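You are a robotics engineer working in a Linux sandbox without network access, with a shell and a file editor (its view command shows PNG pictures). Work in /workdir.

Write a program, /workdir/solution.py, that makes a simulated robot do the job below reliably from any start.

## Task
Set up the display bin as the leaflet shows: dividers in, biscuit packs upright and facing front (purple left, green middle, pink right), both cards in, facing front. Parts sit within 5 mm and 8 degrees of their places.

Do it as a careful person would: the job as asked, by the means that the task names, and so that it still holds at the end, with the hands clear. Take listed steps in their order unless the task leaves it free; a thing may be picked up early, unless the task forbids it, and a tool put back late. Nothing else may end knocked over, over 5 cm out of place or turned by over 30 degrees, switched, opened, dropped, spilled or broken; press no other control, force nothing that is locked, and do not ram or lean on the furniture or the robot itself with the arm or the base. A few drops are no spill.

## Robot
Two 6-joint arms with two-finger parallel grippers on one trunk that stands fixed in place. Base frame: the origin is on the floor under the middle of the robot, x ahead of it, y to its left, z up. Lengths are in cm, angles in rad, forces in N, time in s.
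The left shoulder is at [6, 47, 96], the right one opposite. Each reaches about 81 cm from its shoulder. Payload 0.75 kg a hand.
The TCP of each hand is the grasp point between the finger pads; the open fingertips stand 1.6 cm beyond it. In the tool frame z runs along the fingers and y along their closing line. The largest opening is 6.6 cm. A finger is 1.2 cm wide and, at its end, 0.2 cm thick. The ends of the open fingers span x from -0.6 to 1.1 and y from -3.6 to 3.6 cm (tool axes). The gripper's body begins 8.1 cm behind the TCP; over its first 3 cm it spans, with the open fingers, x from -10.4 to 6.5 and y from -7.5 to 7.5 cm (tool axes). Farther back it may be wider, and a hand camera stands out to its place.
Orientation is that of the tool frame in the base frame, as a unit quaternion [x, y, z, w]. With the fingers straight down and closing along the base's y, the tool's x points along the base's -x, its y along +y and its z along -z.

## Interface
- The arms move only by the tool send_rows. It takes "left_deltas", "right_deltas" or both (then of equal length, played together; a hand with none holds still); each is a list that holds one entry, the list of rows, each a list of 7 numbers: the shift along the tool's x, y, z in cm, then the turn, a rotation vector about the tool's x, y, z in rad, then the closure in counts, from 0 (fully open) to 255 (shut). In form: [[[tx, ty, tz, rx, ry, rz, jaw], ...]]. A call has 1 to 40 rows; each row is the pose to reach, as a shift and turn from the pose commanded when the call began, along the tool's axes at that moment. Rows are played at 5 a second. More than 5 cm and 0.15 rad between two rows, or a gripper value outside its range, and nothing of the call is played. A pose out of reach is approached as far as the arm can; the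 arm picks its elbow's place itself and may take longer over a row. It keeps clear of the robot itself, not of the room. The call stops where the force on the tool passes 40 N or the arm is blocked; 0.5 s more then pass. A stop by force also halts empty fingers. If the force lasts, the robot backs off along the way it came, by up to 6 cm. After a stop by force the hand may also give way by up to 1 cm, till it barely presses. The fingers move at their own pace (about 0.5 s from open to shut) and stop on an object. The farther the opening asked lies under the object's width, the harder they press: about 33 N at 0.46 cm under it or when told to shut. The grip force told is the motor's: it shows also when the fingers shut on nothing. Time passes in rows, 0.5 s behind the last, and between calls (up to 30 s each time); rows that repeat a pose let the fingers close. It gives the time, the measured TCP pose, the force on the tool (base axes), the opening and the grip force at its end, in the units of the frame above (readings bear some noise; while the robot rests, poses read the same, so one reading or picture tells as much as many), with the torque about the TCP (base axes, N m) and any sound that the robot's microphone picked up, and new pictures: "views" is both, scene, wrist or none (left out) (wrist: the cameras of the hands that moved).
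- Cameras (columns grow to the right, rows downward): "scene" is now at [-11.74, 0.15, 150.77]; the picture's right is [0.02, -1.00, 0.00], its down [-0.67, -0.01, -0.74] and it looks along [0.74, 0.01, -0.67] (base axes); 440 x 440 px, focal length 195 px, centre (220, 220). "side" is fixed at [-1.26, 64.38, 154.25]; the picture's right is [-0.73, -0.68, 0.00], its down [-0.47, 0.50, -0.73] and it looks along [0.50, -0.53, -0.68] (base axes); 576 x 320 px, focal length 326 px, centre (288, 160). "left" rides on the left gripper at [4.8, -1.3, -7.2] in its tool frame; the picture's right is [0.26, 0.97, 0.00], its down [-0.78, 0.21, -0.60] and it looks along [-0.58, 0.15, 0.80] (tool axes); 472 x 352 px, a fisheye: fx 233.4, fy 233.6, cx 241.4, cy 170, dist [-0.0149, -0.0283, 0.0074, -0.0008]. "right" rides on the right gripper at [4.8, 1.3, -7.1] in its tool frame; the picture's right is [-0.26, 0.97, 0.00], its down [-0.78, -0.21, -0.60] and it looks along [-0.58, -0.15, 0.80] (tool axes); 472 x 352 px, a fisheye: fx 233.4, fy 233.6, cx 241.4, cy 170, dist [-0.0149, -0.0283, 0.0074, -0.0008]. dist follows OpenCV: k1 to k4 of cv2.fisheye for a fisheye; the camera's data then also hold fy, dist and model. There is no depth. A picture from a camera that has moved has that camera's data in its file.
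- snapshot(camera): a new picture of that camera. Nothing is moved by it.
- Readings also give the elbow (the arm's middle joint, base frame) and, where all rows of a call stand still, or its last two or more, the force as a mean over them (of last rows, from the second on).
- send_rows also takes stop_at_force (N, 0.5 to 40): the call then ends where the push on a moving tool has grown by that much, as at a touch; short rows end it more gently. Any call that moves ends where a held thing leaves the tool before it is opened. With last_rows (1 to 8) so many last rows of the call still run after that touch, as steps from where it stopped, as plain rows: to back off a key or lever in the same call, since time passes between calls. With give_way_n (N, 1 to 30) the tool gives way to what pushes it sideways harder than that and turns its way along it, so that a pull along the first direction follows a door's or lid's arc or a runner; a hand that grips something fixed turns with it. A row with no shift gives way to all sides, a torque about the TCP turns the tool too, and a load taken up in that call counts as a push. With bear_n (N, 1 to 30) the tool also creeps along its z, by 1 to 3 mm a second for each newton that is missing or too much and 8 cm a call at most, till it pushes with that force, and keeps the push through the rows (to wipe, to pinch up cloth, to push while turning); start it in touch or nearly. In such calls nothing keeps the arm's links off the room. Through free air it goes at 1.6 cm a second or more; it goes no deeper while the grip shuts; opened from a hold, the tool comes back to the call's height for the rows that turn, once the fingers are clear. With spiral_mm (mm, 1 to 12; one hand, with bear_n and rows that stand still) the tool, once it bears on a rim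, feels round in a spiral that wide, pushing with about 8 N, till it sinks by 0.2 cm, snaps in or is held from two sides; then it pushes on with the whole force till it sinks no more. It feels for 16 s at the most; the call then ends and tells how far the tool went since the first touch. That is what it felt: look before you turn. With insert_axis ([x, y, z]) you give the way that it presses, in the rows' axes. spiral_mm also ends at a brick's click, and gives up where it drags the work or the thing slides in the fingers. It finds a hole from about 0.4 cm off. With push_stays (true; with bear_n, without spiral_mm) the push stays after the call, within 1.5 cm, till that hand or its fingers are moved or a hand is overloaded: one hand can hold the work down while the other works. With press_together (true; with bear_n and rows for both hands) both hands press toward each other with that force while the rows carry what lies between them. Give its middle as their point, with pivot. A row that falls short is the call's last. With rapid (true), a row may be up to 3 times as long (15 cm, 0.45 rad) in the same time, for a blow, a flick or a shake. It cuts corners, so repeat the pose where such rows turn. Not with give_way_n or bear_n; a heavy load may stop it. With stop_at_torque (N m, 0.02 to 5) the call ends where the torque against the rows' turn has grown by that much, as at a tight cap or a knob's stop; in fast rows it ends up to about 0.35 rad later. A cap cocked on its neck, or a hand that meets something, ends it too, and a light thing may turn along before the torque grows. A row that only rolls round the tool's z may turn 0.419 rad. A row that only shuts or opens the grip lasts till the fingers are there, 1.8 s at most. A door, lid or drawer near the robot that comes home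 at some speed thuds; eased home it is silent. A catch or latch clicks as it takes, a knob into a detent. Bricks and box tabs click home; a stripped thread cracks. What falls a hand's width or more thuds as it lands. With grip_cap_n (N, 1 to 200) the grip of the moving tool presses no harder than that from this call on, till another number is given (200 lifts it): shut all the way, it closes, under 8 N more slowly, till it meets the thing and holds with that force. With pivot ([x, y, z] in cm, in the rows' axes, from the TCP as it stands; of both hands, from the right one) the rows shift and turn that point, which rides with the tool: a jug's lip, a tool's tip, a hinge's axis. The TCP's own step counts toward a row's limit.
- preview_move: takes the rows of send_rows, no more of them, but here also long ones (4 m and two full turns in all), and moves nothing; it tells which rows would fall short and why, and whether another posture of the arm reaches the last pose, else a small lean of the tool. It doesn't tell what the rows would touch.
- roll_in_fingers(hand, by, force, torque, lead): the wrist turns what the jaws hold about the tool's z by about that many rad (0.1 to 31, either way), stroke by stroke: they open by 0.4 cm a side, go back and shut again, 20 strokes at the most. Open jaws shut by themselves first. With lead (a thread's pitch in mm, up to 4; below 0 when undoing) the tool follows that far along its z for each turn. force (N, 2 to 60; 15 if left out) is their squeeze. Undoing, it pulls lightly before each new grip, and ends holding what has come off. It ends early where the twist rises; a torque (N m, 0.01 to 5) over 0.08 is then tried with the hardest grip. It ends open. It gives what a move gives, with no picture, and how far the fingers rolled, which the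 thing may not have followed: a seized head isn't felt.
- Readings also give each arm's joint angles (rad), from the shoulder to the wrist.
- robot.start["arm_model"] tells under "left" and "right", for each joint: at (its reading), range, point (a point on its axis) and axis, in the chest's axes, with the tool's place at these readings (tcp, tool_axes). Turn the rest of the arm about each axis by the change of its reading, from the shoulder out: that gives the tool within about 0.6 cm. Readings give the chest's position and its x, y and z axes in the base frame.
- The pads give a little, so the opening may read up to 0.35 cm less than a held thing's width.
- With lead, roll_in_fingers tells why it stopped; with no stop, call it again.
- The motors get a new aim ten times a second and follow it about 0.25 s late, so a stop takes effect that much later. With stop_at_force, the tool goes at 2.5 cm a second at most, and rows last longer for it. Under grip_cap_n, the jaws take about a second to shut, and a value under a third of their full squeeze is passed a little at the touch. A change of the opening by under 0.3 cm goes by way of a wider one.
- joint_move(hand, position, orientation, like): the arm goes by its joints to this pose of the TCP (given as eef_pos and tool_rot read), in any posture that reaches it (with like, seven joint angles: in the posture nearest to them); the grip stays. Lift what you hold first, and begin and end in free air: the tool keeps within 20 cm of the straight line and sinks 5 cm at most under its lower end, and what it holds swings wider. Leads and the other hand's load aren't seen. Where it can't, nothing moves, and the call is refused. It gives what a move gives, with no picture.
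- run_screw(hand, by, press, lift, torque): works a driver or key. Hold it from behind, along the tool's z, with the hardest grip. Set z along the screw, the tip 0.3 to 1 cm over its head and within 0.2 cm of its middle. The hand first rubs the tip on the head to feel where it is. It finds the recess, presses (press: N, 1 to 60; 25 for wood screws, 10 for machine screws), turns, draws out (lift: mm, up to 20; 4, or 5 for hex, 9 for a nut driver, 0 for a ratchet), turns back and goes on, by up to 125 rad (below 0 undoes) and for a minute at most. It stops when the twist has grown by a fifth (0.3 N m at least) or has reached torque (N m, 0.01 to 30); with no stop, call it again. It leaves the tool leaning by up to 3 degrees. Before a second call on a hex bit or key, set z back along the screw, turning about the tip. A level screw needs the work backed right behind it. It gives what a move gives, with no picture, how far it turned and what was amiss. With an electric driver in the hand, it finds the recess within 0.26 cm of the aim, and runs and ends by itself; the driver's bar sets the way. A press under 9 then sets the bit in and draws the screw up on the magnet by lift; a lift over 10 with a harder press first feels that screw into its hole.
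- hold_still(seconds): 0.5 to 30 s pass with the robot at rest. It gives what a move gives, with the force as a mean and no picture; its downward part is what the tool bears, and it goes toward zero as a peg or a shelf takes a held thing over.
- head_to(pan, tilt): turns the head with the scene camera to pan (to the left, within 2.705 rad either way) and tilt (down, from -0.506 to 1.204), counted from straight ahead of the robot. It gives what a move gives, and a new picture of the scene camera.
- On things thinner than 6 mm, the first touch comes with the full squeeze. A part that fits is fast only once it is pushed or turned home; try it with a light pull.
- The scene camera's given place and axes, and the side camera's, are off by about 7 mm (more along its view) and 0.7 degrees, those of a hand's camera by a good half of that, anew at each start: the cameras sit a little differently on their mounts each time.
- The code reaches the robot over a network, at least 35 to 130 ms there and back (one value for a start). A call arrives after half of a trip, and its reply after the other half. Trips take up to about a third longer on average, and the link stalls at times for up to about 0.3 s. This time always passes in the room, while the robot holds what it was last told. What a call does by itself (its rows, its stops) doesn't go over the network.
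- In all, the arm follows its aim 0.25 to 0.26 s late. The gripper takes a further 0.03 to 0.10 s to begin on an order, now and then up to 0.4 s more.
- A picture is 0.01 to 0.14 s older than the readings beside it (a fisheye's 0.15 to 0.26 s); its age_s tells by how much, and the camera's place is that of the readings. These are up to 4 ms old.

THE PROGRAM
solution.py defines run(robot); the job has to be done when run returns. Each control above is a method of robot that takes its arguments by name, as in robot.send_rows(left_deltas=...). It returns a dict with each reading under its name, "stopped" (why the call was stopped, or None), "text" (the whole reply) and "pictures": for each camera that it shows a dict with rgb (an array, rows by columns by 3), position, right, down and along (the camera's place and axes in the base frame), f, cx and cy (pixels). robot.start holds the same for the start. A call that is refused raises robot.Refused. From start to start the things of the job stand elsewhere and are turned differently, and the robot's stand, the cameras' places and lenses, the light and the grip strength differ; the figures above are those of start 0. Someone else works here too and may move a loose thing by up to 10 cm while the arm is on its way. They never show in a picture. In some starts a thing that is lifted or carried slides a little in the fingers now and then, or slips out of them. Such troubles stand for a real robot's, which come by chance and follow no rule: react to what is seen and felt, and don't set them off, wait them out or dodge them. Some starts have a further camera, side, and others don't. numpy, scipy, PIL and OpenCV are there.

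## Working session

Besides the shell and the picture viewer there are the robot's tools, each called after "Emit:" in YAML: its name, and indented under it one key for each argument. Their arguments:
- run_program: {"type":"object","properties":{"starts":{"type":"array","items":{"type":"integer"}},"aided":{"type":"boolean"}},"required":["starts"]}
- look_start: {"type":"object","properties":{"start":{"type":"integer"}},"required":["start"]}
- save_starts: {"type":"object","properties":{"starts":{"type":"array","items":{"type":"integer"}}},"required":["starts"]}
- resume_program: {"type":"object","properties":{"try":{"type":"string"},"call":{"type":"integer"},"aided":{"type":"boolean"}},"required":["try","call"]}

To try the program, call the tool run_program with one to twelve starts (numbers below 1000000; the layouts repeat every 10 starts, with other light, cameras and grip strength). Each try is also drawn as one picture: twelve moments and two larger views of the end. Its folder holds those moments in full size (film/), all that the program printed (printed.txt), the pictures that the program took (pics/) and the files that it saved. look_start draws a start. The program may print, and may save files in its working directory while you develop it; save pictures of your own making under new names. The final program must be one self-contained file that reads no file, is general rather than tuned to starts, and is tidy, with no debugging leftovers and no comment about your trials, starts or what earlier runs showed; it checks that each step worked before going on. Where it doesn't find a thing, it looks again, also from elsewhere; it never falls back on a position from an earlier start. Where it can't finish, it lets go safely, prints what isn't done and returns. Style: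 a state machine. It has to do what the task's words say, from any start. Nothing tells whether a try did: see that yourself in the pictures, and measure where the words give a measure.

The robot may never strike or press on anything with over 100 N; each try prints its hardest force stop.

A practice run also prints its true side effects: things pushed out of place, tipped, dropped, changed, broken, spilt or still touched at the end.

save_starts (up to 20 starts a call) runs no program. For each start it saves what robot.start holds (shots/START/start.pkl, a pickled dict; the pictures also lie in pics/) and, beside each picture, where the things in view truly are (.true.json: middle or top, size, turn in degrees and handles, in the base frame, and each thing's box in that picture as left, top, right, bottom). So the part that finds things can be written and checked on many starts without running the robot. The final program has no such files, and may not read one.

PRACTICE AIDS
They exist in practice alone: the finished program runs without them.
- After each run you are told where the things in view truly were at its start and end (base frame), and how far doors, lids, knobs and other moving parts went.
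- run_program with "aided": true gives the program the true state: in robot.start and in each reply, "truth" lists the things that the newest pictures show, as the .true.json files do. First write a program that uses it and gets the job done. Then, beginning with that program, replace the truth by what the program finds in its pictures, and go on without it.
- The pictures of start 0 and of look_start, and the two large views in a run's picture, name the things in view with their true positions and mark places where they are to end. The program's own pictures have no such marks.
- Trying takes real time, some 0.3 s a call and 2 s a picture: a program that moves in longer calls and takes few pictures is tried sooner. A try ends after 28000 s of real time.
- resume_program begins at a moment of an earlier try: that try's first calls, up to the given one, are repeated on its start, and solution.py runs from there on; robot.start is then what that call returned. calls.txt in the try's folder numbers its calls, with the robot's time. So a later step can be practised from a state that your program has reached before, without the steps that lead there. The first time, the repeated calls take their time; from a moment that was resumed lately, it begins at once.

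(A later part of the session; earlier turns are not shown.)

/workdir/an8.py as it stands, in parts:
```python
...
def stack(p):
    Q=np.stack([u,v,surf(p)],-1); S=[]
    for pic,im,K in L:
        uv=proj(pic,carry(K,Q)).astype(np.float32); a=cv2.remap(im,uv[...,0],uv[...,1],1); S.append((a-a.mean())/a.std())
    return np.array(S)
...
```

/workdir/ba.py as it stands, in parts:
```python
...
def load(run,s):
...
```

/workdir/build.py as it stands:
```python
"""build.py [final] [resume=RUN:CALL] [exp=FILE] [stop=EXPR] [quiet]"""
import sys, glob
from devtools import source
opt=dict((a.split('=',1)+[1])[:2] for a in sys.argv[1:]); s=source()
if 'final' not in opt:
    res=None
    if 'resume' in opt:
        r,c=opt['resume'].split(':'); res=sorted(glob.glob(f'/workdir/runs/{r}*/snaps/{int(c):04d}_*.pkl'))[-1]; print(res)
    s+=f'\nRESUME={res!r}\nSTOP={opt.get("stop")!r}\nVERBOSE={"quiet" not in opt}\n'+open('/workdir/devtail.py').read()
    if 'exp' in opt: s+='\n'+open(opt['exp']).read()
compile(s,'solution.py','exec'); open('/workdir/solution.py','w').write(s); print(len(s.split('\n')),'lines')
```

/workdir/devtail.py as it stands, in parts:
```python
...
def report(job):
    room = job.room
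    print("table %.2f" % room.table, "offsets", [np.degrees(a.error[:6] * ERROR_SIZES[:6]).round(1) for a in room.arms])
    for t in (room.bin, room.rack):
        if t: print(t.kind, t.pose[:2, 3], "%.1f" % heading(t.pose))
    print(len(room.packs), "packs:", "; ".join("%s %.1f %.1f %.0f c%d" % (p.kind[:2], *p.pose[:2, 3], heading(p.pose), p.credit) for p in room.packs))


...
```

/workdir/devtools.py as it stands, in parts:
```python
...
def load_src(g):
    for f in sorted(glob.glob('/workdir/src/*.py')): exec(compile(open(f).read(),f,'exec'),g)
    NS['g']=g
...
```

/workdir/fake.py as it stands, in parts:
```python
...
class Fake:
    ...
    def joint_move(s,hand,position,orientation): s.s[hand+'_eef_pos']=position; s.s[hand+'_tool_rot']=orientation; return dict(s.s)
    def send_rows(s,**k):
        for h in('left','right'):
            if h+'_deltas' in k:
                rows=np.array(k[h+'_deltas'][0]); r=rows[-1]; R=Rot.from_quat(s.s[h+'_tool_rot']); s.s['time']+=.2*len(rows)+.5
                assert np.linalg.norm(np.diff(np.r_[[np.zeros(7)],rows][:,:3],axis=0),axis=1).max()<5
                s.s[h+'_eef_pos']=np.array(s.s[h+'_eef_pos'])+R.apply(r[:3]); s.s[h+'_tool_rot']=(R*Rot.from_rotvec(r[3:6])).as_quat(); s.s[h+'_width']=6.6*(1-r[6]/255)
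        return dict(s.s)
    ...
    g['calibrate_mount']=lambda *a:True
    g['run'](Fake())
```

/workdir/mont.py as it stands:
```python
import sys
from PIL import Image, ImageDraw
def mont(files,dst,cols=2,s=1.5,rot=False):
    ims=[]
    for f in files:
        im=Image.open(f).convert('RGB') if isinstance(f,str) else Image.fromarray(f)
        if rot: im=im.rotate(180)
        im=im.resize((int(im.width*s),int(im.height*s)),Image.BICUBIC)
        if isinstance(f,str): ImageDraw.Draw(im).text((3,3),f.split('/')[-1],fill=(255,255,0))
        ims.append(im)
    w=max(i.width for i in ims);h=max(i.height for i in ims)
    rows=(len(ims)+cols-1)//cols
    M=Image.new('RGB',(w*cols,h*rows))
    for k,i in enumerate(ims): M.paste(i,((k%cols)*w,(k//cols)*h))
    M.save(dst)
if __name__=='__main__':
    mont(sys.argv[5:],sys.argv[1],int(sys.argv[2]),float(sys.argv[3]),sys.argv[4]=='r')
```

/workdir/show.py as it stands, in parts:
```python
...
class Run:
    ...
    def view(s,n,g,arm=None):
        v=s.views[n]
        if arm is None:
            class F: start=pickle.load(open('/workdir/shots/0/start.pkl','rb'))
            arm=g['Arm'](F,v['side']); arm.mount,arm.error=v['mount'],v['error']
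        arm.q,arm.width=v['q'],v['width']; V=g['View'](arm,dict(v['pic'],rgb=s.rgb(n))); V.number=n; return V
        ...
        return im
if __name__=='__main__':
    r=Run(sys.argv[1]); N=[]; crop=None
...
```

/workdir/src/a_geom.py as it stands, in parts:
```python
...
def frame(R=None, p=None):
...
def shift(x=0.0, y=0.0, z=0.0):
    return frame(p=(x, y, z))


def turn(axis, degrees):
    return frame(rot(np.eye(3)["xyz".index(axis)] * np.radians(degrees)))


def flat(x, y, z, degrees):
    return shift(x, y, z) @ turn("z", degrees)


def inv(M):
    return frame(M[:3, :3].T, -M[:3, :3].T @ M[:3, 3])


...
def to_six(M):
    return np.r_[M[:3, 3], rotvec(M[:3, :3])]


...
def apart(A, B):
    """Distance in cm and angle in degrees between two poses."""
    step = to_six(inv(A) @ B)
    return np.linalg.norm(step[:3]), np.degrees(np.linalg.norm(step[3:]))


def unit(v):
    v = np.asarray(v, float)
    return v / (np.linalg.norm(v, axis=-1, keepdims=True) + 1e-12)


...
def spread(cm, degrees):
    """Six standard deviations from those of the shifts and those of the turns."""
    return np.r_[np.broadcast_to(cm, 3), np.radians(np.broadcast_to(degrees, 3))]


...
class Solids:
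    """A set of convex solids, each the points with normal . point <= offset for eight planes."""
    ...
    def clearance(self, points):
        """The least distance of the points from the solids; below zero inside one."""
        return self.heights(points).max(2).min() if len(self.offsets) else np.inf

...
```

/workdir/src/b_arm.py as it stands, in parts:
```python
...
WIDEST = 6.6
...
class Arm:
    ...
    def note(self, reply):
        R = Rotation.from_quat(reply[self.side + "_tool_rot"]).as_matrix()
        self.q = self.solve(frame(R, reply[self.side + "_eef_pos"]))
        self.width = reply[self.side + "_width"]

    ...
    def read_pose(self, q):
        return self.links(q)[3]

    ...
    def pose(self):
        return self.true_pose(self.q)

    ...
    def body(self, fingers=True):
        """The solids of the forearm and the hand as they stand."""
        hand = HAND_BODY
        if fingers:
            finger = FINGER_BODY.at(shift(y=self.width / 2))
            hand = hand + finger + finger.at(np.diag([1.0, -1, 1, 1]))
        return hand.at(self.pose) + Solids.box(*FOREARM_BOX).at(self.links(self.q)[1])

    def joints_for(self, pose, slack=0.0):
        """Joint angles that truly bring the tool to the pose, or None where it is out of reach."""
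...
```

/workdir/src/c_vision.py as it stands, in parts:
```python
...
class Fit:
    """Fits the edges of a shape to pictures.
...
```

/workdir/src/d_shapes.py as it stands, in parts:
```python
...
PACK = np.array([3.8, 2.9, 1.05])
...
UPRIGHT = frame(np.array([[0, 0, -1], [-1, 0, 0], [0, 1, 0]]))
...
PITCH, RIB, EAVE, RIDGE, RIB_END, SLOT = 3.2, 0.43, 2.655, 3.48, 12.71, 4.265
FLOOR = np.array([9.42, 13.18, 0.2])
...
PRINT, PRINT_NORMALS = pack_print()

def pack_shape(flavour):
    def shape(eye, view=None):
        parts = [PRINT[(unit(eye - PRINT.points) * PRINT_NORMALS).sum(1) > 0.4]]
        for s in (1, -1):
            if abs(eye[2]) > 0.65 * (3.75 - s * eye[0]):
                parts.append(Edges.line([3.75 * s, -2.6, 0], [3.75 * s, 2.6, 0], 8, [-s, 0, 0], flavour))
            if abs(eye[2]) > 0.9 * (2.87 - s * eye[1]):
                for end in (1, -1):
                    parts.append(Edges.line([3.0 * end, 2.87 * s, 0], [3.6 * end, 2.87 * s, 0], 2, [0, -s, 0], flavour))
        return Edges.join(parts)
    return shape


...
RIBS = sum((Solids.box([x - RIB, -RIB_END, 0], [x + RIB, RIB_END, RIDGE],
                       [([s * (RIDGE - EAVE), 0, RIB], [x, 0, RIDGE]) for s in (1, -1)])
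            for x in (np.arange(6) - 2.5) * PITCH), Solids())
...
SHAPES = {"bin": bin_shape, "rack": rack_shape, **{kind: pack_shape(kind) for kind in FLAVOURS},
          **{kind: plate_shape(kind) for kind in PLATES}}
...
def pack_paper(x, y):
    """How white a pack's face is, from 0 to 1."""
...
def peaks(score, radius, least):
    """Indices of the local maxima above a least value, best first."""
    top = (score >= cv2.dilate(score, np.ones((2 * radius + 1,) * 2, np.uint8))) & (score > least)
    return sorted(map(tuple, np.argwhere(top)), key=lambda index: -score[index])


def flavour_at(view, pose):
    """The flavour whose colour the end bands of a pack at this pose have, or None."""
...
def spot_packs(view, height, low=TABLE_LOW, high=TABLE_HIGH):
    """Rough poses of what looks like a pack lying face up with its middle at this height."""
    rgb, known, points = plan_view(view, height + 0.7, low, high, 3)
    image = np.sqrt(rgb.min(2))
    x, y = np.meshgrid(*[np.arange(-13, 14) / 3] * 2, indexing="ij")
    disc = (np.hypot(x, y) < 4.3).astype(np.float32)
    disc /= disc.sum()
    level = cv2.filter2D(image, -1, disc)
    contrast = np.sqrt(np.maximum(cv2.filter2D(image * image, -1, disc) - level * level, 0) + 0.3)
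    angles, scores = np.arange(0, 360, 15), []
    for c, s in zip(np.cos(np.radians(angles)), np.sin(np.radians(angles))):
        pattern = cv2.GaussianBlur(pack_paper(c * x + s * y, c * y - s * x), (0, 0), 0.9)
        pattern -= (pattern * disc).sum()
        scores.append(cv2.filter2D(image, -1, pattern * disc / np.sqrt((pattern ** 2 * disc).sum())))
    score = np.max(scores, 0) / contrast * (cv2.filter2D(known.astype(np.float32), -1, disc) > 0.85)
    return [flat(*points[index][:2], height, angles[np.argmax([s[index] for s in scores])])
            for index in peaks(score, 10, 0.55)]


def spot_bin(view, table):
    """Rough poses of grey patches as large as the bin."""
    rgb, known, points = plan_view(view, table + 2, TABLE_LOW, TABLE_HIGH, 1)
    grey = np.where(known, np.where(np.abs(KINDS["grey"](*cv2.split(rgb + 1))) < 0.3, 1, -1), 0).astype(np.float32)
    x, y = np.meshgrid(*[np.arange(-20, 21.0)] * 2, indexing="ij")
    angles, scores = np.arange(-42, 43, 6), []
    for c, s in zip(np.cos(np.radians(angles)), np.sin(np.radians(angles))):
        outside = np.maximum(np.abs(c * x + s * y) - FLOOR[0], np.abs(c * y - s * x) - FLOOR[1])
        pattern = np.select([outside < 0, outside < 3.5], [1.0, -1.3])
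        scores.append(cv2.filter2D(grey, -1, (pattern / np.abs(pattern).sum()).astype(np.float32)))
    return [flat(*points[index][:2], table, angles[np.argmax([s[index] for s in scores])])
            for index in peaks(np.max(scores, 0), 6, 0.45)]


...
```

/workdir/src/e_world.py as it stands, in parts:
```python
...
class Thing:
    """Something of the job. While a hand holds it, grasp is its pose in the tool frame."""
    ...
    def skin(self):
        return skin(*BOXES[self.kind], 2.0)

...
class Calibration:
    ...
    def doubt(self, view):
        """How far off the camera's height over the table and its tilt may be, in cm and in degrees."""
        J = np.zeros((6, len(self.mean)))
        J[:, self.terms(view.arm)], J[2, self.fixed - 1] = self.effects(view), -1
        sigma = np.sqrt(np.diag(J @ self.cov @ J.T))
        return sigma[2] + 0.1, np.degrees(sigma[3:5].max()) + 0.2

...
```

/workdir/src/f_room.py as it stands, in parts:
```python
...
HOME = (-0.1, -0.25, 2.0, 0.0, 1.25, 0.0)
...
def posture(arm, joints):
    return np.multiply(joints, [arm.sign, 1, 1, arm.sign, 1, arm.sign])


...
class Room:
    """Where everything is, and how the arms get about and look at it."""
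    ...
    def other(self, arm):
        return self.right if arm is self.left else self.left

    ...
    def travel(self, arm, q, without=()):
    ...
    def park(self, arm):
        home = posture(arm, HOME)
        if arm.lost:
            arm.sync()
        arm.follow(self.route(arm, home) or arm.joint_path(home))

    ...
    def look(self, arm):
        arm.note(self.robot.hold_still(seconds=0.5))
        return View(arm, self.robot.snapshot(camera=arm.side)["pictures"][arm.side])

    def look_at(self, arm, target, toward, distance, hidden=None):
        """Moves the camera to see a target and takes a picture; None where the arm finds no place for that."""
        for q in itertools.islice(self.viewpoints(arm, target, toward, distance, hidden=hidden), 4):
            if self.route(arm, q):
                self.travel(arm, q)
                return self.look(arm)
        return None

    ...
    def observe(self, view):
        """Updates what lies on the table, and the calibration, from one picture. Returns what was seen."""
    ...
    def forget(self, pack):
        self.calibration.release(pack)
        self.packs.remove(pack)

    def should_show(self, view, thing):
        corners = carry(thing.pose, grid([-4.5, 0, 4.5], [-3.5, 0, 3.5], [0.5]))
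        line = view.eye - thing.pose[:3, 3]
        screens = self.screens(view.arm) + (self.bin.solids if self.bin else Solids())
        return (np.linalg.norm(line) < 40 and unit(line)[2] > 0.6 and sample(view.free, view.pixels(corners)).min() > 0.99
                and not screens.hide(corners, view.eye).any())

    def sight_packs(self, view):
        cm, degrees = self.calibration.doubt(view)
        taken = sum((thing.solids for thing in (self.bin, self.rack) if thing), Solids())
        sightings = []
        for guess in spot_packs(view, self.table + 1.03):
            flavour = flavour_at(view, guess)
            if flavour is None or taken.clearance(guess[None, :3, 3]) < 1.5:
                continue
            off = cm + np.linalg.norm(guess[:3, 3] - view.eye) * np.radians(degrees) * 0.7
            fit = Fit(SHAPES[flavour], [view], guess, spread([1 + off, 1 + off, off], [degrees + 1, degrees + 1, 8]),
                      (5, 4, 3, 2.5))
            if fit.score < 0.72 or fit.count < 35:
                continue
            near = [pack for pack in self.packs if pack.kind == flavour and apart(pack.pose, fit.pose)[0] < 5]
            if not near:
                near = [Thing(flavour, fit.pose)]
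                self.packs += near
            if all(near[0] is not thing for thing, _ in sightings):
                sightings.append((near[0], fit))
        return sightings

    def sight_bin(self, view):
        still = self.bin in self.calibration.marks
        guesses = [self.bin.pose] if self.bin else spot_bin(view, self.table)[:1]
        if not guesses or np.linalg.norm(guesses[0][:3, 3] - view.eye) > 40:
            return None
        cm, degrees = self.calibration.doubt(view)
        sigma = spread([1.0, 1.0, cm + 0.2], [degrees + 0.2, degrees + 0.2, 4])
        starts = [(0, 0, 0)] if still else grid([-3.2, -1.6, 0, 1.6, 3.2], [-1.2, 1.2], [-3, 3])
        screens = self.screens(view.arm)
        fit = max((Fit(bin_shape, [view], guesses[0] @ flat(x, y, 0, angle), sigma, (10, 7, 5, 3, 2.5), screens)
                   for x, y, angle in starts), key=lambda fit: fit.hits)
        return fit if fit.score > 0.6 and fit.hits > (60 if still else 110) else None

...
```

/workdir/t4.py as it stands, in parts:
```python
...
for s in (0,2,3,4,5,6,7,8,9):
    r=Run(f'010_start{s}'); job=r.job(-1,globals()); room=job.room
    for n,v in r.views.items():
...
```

View /workdir/v/a.png

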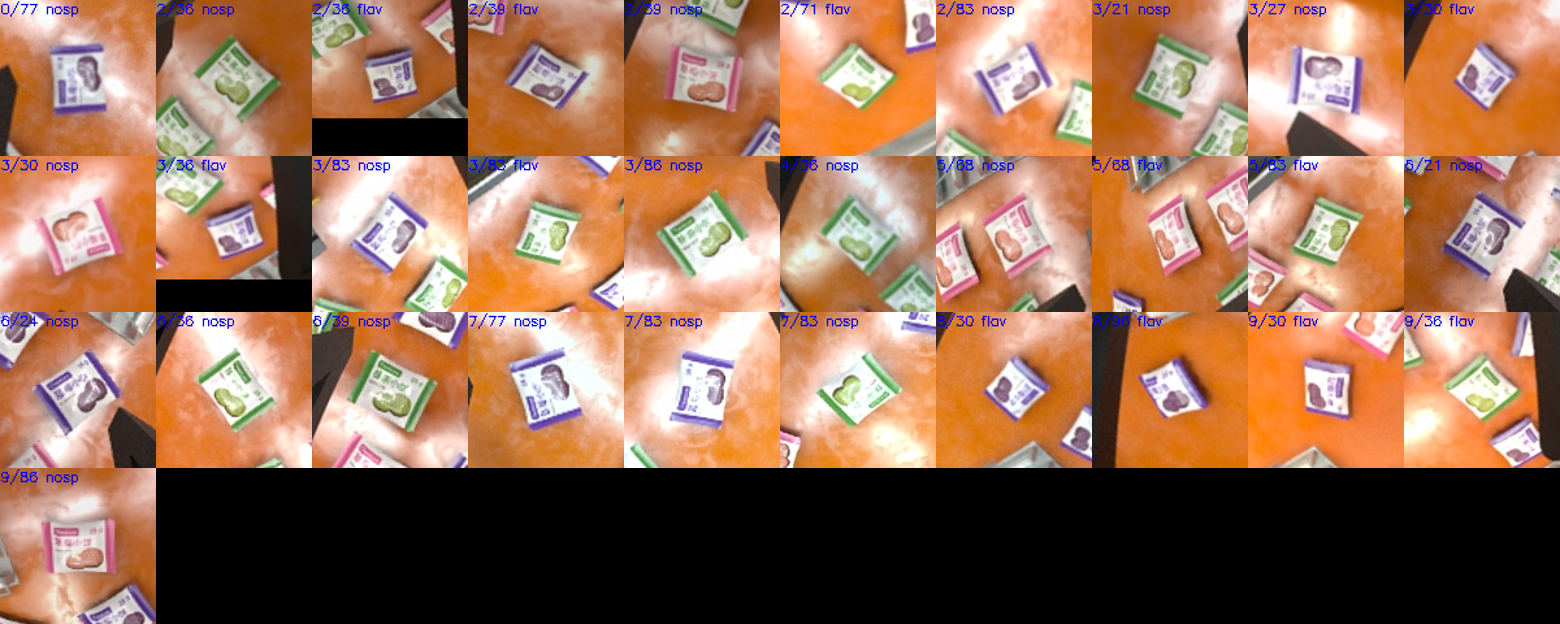

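```bash
cd /workdir; python - <<'E'
p='src/d_shapes.py'; s=open(p).read()
a=s.index('    disc = (np.hypot(x, y) < 4.3)'); b=s.index('def spot_bin')
s=s[:a]+'''    angles, scores = np.arange(0, 360, 15), []
    for c, s in zip(np.cos(np.radians(angles)), np.sin(np.radians(angles))):
        along, up = c * x + s * y, c * y - s * x
        window = ((np.abs(along) < 3.6) & (np.abs(up) < 2.7)).astype(np.float32)
        window /= window.sum()
        pattern = cv2.GaussianBlur(pack_paper(along, up), (0, 0), 0.9)
        pattern -= (pattern * window).sum()
        level = cv2.filter2D(image, -1, window)
        contrast = np.sqrt(np.maximum(cv2.filter2D(image * image, -1, window) - level * level, 0) + 0.3)
        score = cv2.filter2D(image, -1, pattern * window / np.sqrt((pattern ** 2 * window).sum())) / contrast
        scores.append(score * (cv2.filter2D(known.astype(np.float32), -1, window) > 0.9))
    return [flat(*points[index][:2], height, angles[np.argmax([score[index] for score in scores])])
            for index in peaks(np.max(scores, 0), 10, 0.55)]


'''+s[b:]
s=s.replace('''def pack_shape(flavour):
    def shape(eye, view=None):
        parts = [PRINT[(unit(eye - PRINT.points) * PRINT_NORMALS).sum(1) > 0.4]]
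''','''def print_shape(eye, view=None):
    return PRINT[(unit(eye - PRINT.points) * PRINT_NORMALS).sum(1) > 0.4]


def pack_shape(flavour):
    def shape(eye, view=None):
        parts = [print_shape(eye)]
''')
open(p,'w').write(s)
p='src/f_room.py'; s=open(p).read()
a=s.index('    def sight_packs'); b=s.index('    def sight_bin')
s=s[:a]+'''    def sight_packs(self, view):
        cm, degrees = self.calibration.doubt(view)
        taken = sum((thing.solids for thing in (self.bin, self.rack) if thing), Solids())
        sightings = []
        for guess in [pack.pose for pack in self.packs] + spot_packs(view, self.table + 1.03):
            line = view.eye - guess[:3, 3]
            if (unit(line)[2] < 0.45 or taken.clearance(guess[None, :3, 3]) < 1.5
                    or any(apart(guess, fit.pose)[0] < 4 for _, fit in sightings)):
                continue
            off = cm + np.linalg.norm(line) * np.radians(degrees) * 0.7
            sigma = spread([1 + off, 1 + off, off], [degrees + 1, degrees + 1, 8])
            fit = Fit(print_shape, [view], guess, sigma, (np.clip(150 / np.linalg.norm(line), 4, 9), 4, 3))
            flavour = fit.score > 0.65 and fit.count > 15 and flavour_at(view, fit.pose)
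            if not flavour:
                continue
            fit = Fit(SHAPES[flavour], [view], fit.pose, sigma, (3, 2.5))
            if fit.score < 0.72 or fit.count < 35:
                continue
            near = [pack for pack in self.packs if pack.kind == flavour and apart(pack.pose, fit.pose)[0] < 5]
            if not near:
                near = [Thing(flavour, fit.pose)]
                self.packs += near
            if all(near[0] is not thing for thing, _ in sightings):
                sightings.append((near[0], fit))
        return sightings

'''+s[b:]
open(p,'w').write(s)
E
cat > t5.py <<'E'
"""replay the survey offline"""
from show import *
import time
load_src(globals())
def replay(s,verbose=False):
    r=Run(f'010_start{s}')
    class F: start=pickle.load(open(f'/workdir/shots/{s}/start.pkl','rb'))
    room=Room(F); miss=0; tot=0; VV=[]
    for a in room.arms: a.q=posture(a,HOME)
    t0=time.time()
    for n,v in r.views.items():
        if v['width']<6.4: continue
        arm=room.left if v['side']=='left' else room.right
        arm.mount=[w for w in r.views.values() if w['side']==v['side']][-1]['mount']; room.other(arm).q=posture(room.other(arm),HOME)
        V=r.view(n,globals(),arm); seen=room.observe(V); VV.append(V); tot+=len(seen)
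        miss+=sum(room.should_show(V,p) and p not in seen for p in room.packs)
    print(s,'packs',len(room.packs),[p.credit for p in room.packs],'seen',tot,'miss',miss,'table %.2f'%room.table,'t %.1f'%(time.time()-t0))
    return room,VV,r
if __name__=='__main__':
    for s in (0,2,3,4,5,6,7,8,9): replay(s)
E
python t5.py
```

```text
0 packs 15 [2, 2, 2, 2, 2, 2, 2, 2, 2, 2, 2, 2, 2, 2, 2] seen 75 miss 0 table 74.18 t 8.7
2 packs 15 [2, 2, 2, 2, 2, 2, 2, 2, 2, 2, 2, 2, 2, 2, 2] seen 80 miss 0 table 74.13 t 9.4
3 packs 15 [2, 2, 2, 2, 2, 2, 2, 2, 2, 2, 2, 2, 2, 2, 2] seen 89 miss 0 table 74.08 t 9.3
4 packs 15 [2, 2, 2, 2, 2, 2, 2, 2, 2, 2, 2, 2, 2, 2, 2] seen 87 miss 0 table 74.09 t 9.8
5 packs 15 [2, 2, 2, 2, 2, 2, 2, 2, 2, 2, 2, 2, 2, 2, 2] seen 99 miss 0 table 74.07 t 9.3
6 packs 15 [2, 2, 2, 2, 2, 2, 2, 2, 2, 2, 2, 2, 2, 2, 2] seen 88 miss 0 table 73.94 t 8.8
7 packs 15 [2, 2, 2, 2, 2, 2, 2, 2, 2, 2, 2, 2, 2, 2, 2] seen 81 miss 0 table 74.10 t 9.1
8 packs 15 [2, 2, 2, 2, 2, 2, 2, 2, 2, 2, 2, 2, 2, 2, 2] seen 85 miss 0 table 74.13 t 9.5
9 packs 16 [2, 2, 2, 2, 2, 2, 2, 2, 2, 2, 1, 2, 2, 2, 2, 2] seen 77 miss 0 table 74.05 t 8.6
```

```bash
cd /workdir; cat > src/g_work.py <<'E'
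# ---------------------------------------------------------------- the hands' work

TIP = np.array([0.3, 0, 1.62])
PACK_SQUEEZE = 6.0


def raised(pose, cm):
    return shift(z=cm) @ pose


def side_grip(arm, tilt, offset):
    """The tool in the frame of a lying pack that it grips by the top and bottom edges, off the middle."""
    depth = (0.75 - 0.45 * abs(np.sin(np.radians(tilt)))) / np.cos(np.radians(tilt))
    return (turn("z", 90 - 90 * arm.sign) @ shift(-offset) @ turn("y", 180 - tilt)
            @ shift(-TIP[0], 0, depth - TIP[2]))


def top_grip(arm, tilt, along, height):
    """The tool in the frame of an upright part that it pinches from above, leaning toward its own side."""
    side, c, s = -arm.sign, np.cos(np.radians(tilt)), np.sin(np.radians(tilt))
    x, z = np.array([side * c, -s, 0]), np.array([-side * s, -c, 0])
    return frame(np.stack([x, np.cross(z, x), z], 1), [side * along, height, 0]) @ shift(*-TIP)


def pocket(column, row):
    return shift((row - 2) * PITCH, (1 - column) * 2 * SLOT, FLOOR[2] + PACK[1]) @ UPRIGHT


E
cat > exp_a.py <<'E'
def err(arm, pose):
    d = to_six(inv(pose) @ arm.pose); return "err %s mm %s deg" % ((10 * (arm.pose - pose)[:3, 3]).round(1), np.degrees(d[3:]).round(1))
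def held_fit(room, holder, view, sigma=spread(0.5, 5)):
    h = holder.held
    screens = holder.body() if view.arm is not holder else None
    fit = Fit(h.shape, [view], holder.pose @ h.grasp, sigma, (14, 9, 6, 4, 3), screens)
    d = to_six(inv(holder.pose @ h.grasp) @ fit.pose)
    print("  held fit", view.arm.side, view.number, "%.2f/%d" % (fit.score, fit.count), (10 * d[:3]).round(1), np.degrees(d[3:]).round(1), "sig", (10 * fit.sigma[:3]).round(1), np.degrees(fit.sigma[3:]).round(1))
    return fit
def cycle(room, pack, column, row, tilt=20):
    R = room.robot
    giver = room.left if pack.pose[1, 3] > 0 else room.right; taker = room.other(giver)
    grip = side_grip(giver, tilt, 2.0)
    giver.opening = WIDEST
    room.travel(giver, giver.joints_for(raised(pack.pose @ grip, 6)))
    old = pack.pose; seen = room.observe(room.look(giver)); print("seen", pack in seen, to_six(inv(old) @ pack.pose))
    goal = pack.pose @ grip
    giver.line(raised(goal, 2.2)); print("above", err(giver, raised(goal, 2.2)))
    giver.line(goal, 0.8); print("down", err(giver, goal))
    print("width", giver.grip(0, PACK_SQUEEZE), R.last[giver.side + "_gripper_force"], err(giver, goal))
    pack.grasp = inv(giver.pose) @ pack.pose; giver.held = pack; room.forget(pack)
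    giver.line(raised(goal, 6)); print("lifted", giver.width)
    fit = held_fit(room, giver, room.look(giver))
    meet = shift(29, 0, 90) @ turn("y", 30) @ UPRIGHT
    room.travel(giver, giver.joints_for(meet @ inv(pack.grasp)))
    fit = held_fit(room, giver, room.look(giver)); print("width", giver.width)
    if fit.score > 0.6: pack.grasp = inv(giver.pose) @ fit.pose
    at = giver.pose @ pack.grasp
    pinch = top_grip(taker, 33, 0.3, 1.0)
    taker.opening = 3.8
    room.travel(taker, taker.joints_for(at @ pinch @ shift(z=-6)))
    room.look(taker)
    taker.line(at @ pinch, 1.0); print("taker", err(taker, at @ pinch))
    print("clear", giver.body().clearance(taker.skin(taker.q)))
    room.look(taker); held_fit(room, giver, room.look(giver))
    print("pinch", taker.grip(0, PACK_SQUEEZE), err(taker, at @ pinch))
    held_fit(room, giver, room.look(giver))
    giver.grip(WIDEST); giver.held = None; taker.held = pack; pack.grasp = inv(taker.pose) @ at
    giver.line(giver.pose @ shift(z=-5))
    taker.note(R.last); print("taker width", taker.width)
    fit = held_fit(room, taker, room.look(giver))
    if fit.score > 0.6: pack.grasp = inv(taker.pose) @ fit.pose
    room.look(taker)
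    place = room.bin.pose @ pocket(column, row)
    room.travel(taker, taker.joints_for(raised(place, 7) @ inv(pack.grasp)))
    view = room.look_at(giver, raised(place, 4)[:3, 3], (-0.8, 0.4 * giver.sign, 0.7), 21)
    print("seen", [t.kind for t in room.observe(view)])
    fit = held_fit(room, taker, view)
    if fit.score > 0.6: pack.grasp = inv(taker.pose) @ fit.pose
    place = room.bin.pose @ pocket(column, row)
    goal = place @ inv(pack.grasp)
    taker.line(raised(goal, 5), 1.0); print("hover", err(taker, raised(goal, 5)))
    taker.line(raised(goal, 0.4), 0.8); print("in", err(taker, raised(goal, 0.4)))
    view = room.look(giver); room.observe(view); held_fit(room, taker, view); room.look(taker)
    print("open", taker.grip(taker.width + 0.6)); taker.held = None
    taker.line(raised(goal, 6), 1.0)
    view = room.look(giver); room.observe(view); room.look(taker)
    fit = Fit(pack.shape, [view], place, spread(0.3, 4), (8, 5, 3), RIBS.at(room.bin.pose) + room.screens(giver))
    d = to_six(inv(place) @ fit.pose); print("placed", "%.2f/%d" % (fit.score, fit.count), (10 * d[:3]).round(1), np.degrees(d[3:]).round(1), place[:3, 3])
    pack.pose = place; room.placed[column, row] = pack
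    room.park(taker)
def experiment(job):
    room = job.room
    near = lambda x, y: min(room.packs, key=lambda p: np.hypot(*(p.pose[:2, 3] - [x, y])))
    cycle(room, near(43, 32), 2, 1)
    cycle(room, near(42, 21), 2, 0)
E
python build.py resume=010_start0:92 exp=exp_a.py && python fake.py
```

```text
/workdir/runs/010_start0/snaps/0092_None.pkl
1431 lines
seen False [0. 0. 0. 0. 0. 0.]
above err [ -31.6 -235.1  -41.7] mm [ 9.1 -0.6 -7.8] deg
down err [ -34.  -235.2  -41.1] mm [ 8.9 -0.7 -7.8] deg
width 0.0 0.0 err [ -34.  -235.2  -41.1] mm [ 8.9 -0.7 -7.8] deg
lifted 0.0
  held fit left 101 0.00/0 [0. 0. 0.] [0. 0. 0.] sig [5. 5. 5.] [5. 5. 5.]
Traceback (most recent call last):
  File "/workdir/solution.py", line 1351, in run
    experiment(job)
    ~~~~~~~~~~^^^^^
  File "/workdir/solution.py", line 1429, in experiment
    cycle(room, near(43, 32), 2, 1)
    ~~~~~^^^^^^^^^^^^^^^^^^^^^^^^^^
  File "/workdir/solution.py", line 1389, in cycle
    room.travel(giver, giver.joints_for(meet @ inv(pack.grasp)))
    ~~~~~~~~~~~^^^^^^^^^^^^^^^^^^^^^^^^^^^^^^^^^^^^^^^^^^^^^^^^^
  File "/workdir/solution.py", line 1042, in travel
    path, other = self.route(arm, q, without), self.other(arm)
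                  ~~~~~~~~~~^^^^^^^^^^^^^^^^^
  File "/workdir/solution.py", line 1022, in route
    ends = [(arm.skin(end), obstacles.clearance(arm.skin(end))) for end in (arm.goal, q)]
             ~~~~~~~~^^^^^
  File "/workdir/solution.py", line 259, in skin
    return np.r_[carry(self.true_pose(q), np.concatenate(parts)), carry(self.links(q)[1], FOREARM_SKIN)]
                       ~~~~~~~~~~~~~~^^^
  File "/workdir/solution.py", line 240, in true_pose
    sag = np.r_[0, e[6:10] * (self.loads(q) - [0.8, 0.4, 0, 0.4]), 0]
                              ~~~~~~~~~~^^^
  File "/workdir/solution.py", line 232, in loads
    swung, elbow, wrist, _ = self.links(q)
                             ~~~~~~~~~~^^^
  File "/workdir/solution.py", line 211, in links
    swung = frame(rot([0, 0, q[0]]), self.shoulder)
                             ~^^^
TypeError: 'NoneType' object is not subscriptable
table 74.18 offsets [array([ 0.9, -0.3, -0. , -4.7, -1. ,  2.2]), array([ 0.1, -0.1,  0.2, -1.6,  0.1,  0.3])]
bin [51.95 -0.58] -0.3
rack [ 73.67 -36.03] -0.7
14 packs: gr 77.7 38.2 -93 c2; pi 64.8 19.6 -105 c2; pu 64.0 31.0 -56 c2; pu 41.8 21.4 -100 c2; pu 54.4 19.5 -110 c2; gr 52.5 31.1 -95 c2; gr 52.8 47.8 -94 c2; pi 43.4 47.0 -92 c2; pi 55.6 -22.5 -72 c2; pi 41.6 -20.3 -71 c2; gr 48.3 -48.0 -102 c2; gr 46.6 -33.3 -99 c2; pu 59.4 -44.7 -117 c2; pu 33.3 -33.7 -134 c2
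calls 101 pictures 2 robot time 7.699999999999999 real 0 cpu 1
```

```bash
cd /workdir; python - <<'E'
s=open('fake.py').read()
s=s.replace("    g['run'](Fake())","""    f=Fake()
    if g['RESUME']:
        for a in g['_load'](g['RESUME'],None)[1].room.arms: f.joint_move(a.side,a.aim[:3,3],Rot.from_matrix(a.aim[:3,:3]).as_quat())
    g['Arm'].command=lambda s,q,w:s.read_pose(q)
    g['run'](f)""")
s=s.replace("s.s[h+'_width']=6.6*(1-r[6]/255)","s.s[h+'_width']=6.6*(1-r[6]/255) or 2.")
open('fake.py','w').write(s)
E
python fake.py | grep -v "held fit"
```

```text
seen False [0. 0. 0. 0. 0. 0.]
above err [ 0. -0.  0.] mm [ 0. -0.  0.] deg
down err [ 0. -0.  0.] mm [ 0. -0.  0.] deg
width 2.0 0.0 err [ 0. -0.  0.] mm [ 0. -0.  0.] deg
lifted 2.0
width 2.0
taker err [0. 0. 0.] mm [ 0. -0.  0.] deg
clear 1.2473133469730726
pinch 2.0 err [0. 0. 0.] mm [ 0. -0.  0.] deg
taker width 2.0
seen []
hover err [0. 0. 0.] mm [0. 0. 0.] deg
in err [0. 0. 0.] mm [0. 0. 0.] deg
open 2.6000000000000005
placed 0.07/36 [-0.1  0.3 -0.4] [-0.2  0.  -0.2] [48.7  -9.1  77.28]
seen False [0. 0. 0. 0. 0. 0.]
above err [ 0. -0.  0.] mm [ 0. -0.  0.] deg
down err [ 0. -0.  0.] mm [ 0. -0.  0.] deg
width 2.0 0.0 err [ 0. -0.  0.] mm [ 0. -0.  0.] deg
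lifted 2.0
width 2.0
taker err [0. 0. 0.] mm [ 0. -0.  0.] deg
clear 1.2473038849919944
pinch 2.0 err [0. 0. 0.] mm [ 0. -0.  0.] deg
taker width 2.0
seen []
hover err [0. 0. 0.] mm [0. 0. 0.] deg
in err [0. 0. 0.] mm [0. 0. 0.] deg
open 2.6000000000000005
placed 0.11/35 [ 0.  -0.2  0.2] [0.2 0.4 0.4] [45.5  -9.08 77.28]
table 74.18 offsets [array([ 0.9, -0.3, -0. , -4.7, -1. ,  2.2]), array([ 0.1, -0.1,  0.2, -1.6,  0.1,  0.3])]
bin [51.95 -0.58] -0.3
rack [ 73.67 -36.03] -0.7
13 packs: gr 77.7 38.2 -93 c2; pi 64.8 19.6 -105 c2; pu 64.0 31.0 -56 c2; pu 54.4 19.5 -110 c2; gr 52.5 31.1 -95 c2; gr 52.8 47.8 -94 c2; pi 43.4 47.0 -92 c2; pi 55.6 -22.5 -72 c2; pi 41.6 -20.3 -71 c2; gr 48.3 -48.0 -102 c2; gr 46.6 -33.3 -99 c2; pu 59.4 -44.7 -117 c2; pu 33.3 -33.7 -134 c2
calls 185 pictures 28 robot time 77.30000000000001 real 4 cpu 4
```

Emit:
resume_program:
  try: "010_start0"
  call: 92

```text
start 0: the program ran to its end; ended at 265 s after 93 calls; force stops 0; side effects: none; picture: runs/014_start0/film.png
truly, at the start (base frame, cm): bin divider middle [72.4, -35.4, 77.6], turned -90.0 degrees; bin divider middle [75.4, -35.4, 77.6], turned -90.0 degrees; price ticket middle [69.2, -35.5, 77.0], turned -90.0 degrees; header card middle [78.4, -35.4, 78.2], turned -90.0 degrees; blueberry biscuit pack middle [59.7, -44.3, 75.0], turned -117.0 degrees; blueberry biscuit pack middle [41.5, 21.9, 75.0], turned -100.0 degrees; blueberry biscuit pack middle [63.7, 31.8, 75.0], turned -56.0 degrees; blueberry biscuit pack middle [33.4, -33.4, 75.0], turned -134.0 degrees; blueberry biscuit pack middle [54.2, 20.1, 75.0], turned -110.0 degrees; matcha biscuit pack middle [46.8, -32.9, 75.0], turned -99.0 degrees; matcha biscuit pack middle [52.2,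 31.8, 75.0], turned -94.0 degrees; matcha biscuit pack middle [48.6, -47.6, 75.0], turned -101.0 degrees; matcha biscuit pack middle [52.5, 48.5, 75.0], turned -94.0 degrees; matcha biscuit pack middle [77.4, 39.0, 75.0], turned -92.0 degrees; strawberry biscuit pack middle [42.9, 32.2, 75.0], turned -93.0 degrees; strawberry biscuit pack middle [41.6, -19.9, 75.0], turned -70.0 degrees
truly, at the end (base frame, cm): bin divider middle [72.4, -35.4, 77.6], turned -90.0 degrees; bin divider middle [75.4, -35.4, 77.6], turned -90.0 degrees; price ticket middle [69.2, -35.5, 77.0], turned -90.0 degrees; header card middle [78.4, -35.4, 78.2], turned -90.0 degrees; blueberry biscuit pack middle [59.7, -44.3, 75.0], turned -117.0 degrees; blueberry biscuit pack middle [45.3, -8.6, 77.3], turned -90.0 degrees; blueberry biscuit pack middle [63.7, 31.8, 75.0], turned -56.0 degrees; blueberry biscuit pack middle [33.4, -33.4, 75.0], turned -134.0 degrees; blueberry biscuit pack middle [54.2, 20.1, 75.0], turned -110.0 degrees; matcha biscuit pack middle [46.8, -32.9, 75.0], turned -99.0 degrees; matcha biscuit pack middle [52.2, 31.8, 75.0], turned -94.0 degrees; matcha biscuit pack middle [48.6, -47.6, 75.0], turned -101.0 degrees; matcha biscuit pack middle [52.5, 48.5, 75.0], turned -94.0 degrees; matcha biscuit pack middle [77.4, 39.0, 75.0], turned -92.0 degrees; strawberry biscuit pack middle [48.5, -8.8, 77.3], turned -90.0 degrees; strawberry biscuit pack middle [41.6, -19.9, 75.0], turned -70.0 degrees

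clear 1.4721482772171268
  held fit left 112 0.82/32 [ 0.  -0.  -0.2] [ 0.2  0.5 -0.1] sig [1.4 0.4 0.9] [1.3 2.  0.8]
pinch 2.07 err [-0.7 -0.  -1.4] mm [-0.3  0.1 -0.1] deg
  held fit left 115 0.72/32 [-0.1 -0.1 -0.6] [ 0.1  1.4 -0.3] sig [1.5 0.4 1.1] [1.5 2.6 1. ]
taker width 2.07
  held fit left 119 0.95/41 [-0.3 -1.2 -0.6] [-0.8  1.2 -0.1] sig [1.5 0.4 1.5] [2.  1.2 1.1]
seen ['green', 'pink', 'bin']
  held fit left 125 0.91/37 [ 1.3 -0.1 -1.9] [1.4 0.5 0. ] sig [1.4 2.5 2.8] [3.  2.2 1.6]
hover err [ 2.5 -3.3  0.6] mm [-0.   0.1  0. ] deg
in err [ 2.  -2.6 -0. ] mm [ 0.2 -0.   0.2] deg
  held fit left 129 0.86/29 [ 0.5 -0.7  0.3] [ 0.4 -0.1  0.3] sig [1.4 3.7 2.9] [3.7 3.4 2.4]
open 2.66
placed 0.76/35 [3.3 0.5 0.9] [ 0.2  1.3 -0.7] [48.62 -9.13 77.32]
seen True [ 0.04  0.02 -0.    0.    0.    0.  ]
above err [-0.   0.   0.6] mm [-0.2 -0.1 -0.2] deg
down err [-0.6  0.9  1.4] mm [-0.2  0.2 -0.4] deg
width 5.74 8.1 err [-0.9 -0.1  0.1] mm [-0.1 -0.2 -0. ] deg
lifted 5.74
  held fit left 148 0.84/32 [ 1.5 -0.8  0.4] [0.5 0.5 0.3] sig [1.2 0.3 0.8] [1.1 1.7 0.7]
  held fit left 151 0.81/32 [ 1.3 -0.8  0. ] [1.4 0.9 0.5] sig [1.3 0.3 0.8] [1.2 1.7 0.7]
width 5.74
taker err [ 0.8 -0.3 -0.6] mm [-0.  -0.1 -0.2] deg
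clear 1.531592909601565
  held fit left 159 0.79/32 [ 0.1 -0.  -0.3] [-0.1  0.4  0. ] sig [1.4 0.3 0.9] [1.2 1.9 0.8]
pinch 2.07 err [-0.5 -0.9 -3.5] mm [-0.2  0.   0.3] deg
  held fit left 162 0.78/32 [ 0.  -0.1 -0.5] [-0.1  1.  -0.1] sig [1.5 0.4 1. ] [1.5 2.5 1. ]
taker width 2.07
  held fit left 166 0.98/41 [ 0.8 -1.3 -2.1] [-0.9  0.3  0. ] sig [1.3 0.4 1.4] [1.9 1.1 1. ]
seen ['bin']
  held fit left 172 0.87/39 [ 1.4 -2.1  0.4] [ 0.3  0.4 -0.4] sig [1.3 2.3 2.7] [2.5 2.1 1.4]
hover err [-1.5 -0.6 -0.4] mm [-0.2  0.   0.2] deg
in err [ 0.2 -0.6  0.9] mm [ 0.2 -0.   0. ] deg
  held fit left 176 0.77/30 [-0.5  0.2 -0.6] [-0.5 -0.3  0.5] sig [1.3 3.7 2.9] [3.6 3.6 2.5]
open 2.66
placed 0.77/36 [ 0.  -0.6 -0.6] [ 0.   1.5 -1.7] [45.38 -9.13 77.34]
table 74.25 offsets [array([ 0.8, -0.3, -0. , -4.8, -1. ,  2.2]), array([ 0.2, -0.1,  0.2, -1.6,  0.2,  0.3])]
bin [51.84 -0.65] -0.4
rack [ 73.67 -36.03] -0.7
13 packs: gr 77.6 38.0 -93 c2; pi 64.7 19.5 -105 c2; pu 64.0 30.9 -56 c2; pu 54.3 19.4 -110 c2; gr 52.5 31.0 -95 c2; gr 52.9 47.7 -94 c2; pi 43.4 46.9 -92 c2; pi 55.5 -22.4 -71 c2; pi 41.6 -20.3 -71 c2; gr 48.3 -47.9 -102 c2; gr 46.6 -33.3 -99 c2; pu 59.4 -44.7 -117 c2; pu 33.3 -33.7 -134 c2
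calls 185 pictures 28 robot time 265.0 real 89 cpu 5
```

```bash
cd /workdir; head -12 runs/014_start0/printed.txt; python show.py 014_start0 a 4 1 93-136
```

```text
seen True [ 0.03  0.02  0.02  0.    0.   -0.01]
above err [-0.6  0.5  0.4] mm [-0.1  0.  -0.3] deg
down err [-1.3  0.3  0.3] mm [ 0. -0.  0.] deg
width 5.74 7.9 err [-1.8  0.3 -0.4] mm [0.1 0.1 0.2] deg
lifted 5.74
  held fit left 101 0.81/32 [ 1.1 -1.6  1. ] [ 0.1 -0.4  0.7] sig [1.2 0.3 0.7] [1.1 1.7 0.7]
  held fit left 104 0.73/32 [ 1.  -1.5  0.4] [0.5 0.4 0.9] sig [1.3 0.3 0.9] [1.3 1.9 0.8]
width 5.74
taker err [0.3 0.1 0.6] mm [-0.1 -0.1 -0.3] deg
clear 1.4721482772171268
  held fit left 112 0.82/32 [ 0.  -0.  -0.2] [ 0.2  0.5 -0.1] sig [1.4 0.4 0.9] [1.3 2.  0.8]
pinch 2.07 err [-0.7 -0.  -1.4] mm [-0.3  0.1 -0.1] deg
[95, 101, 104, 107, 110, 112, 115, 119, 121, 125, 129, 131, 135]
```

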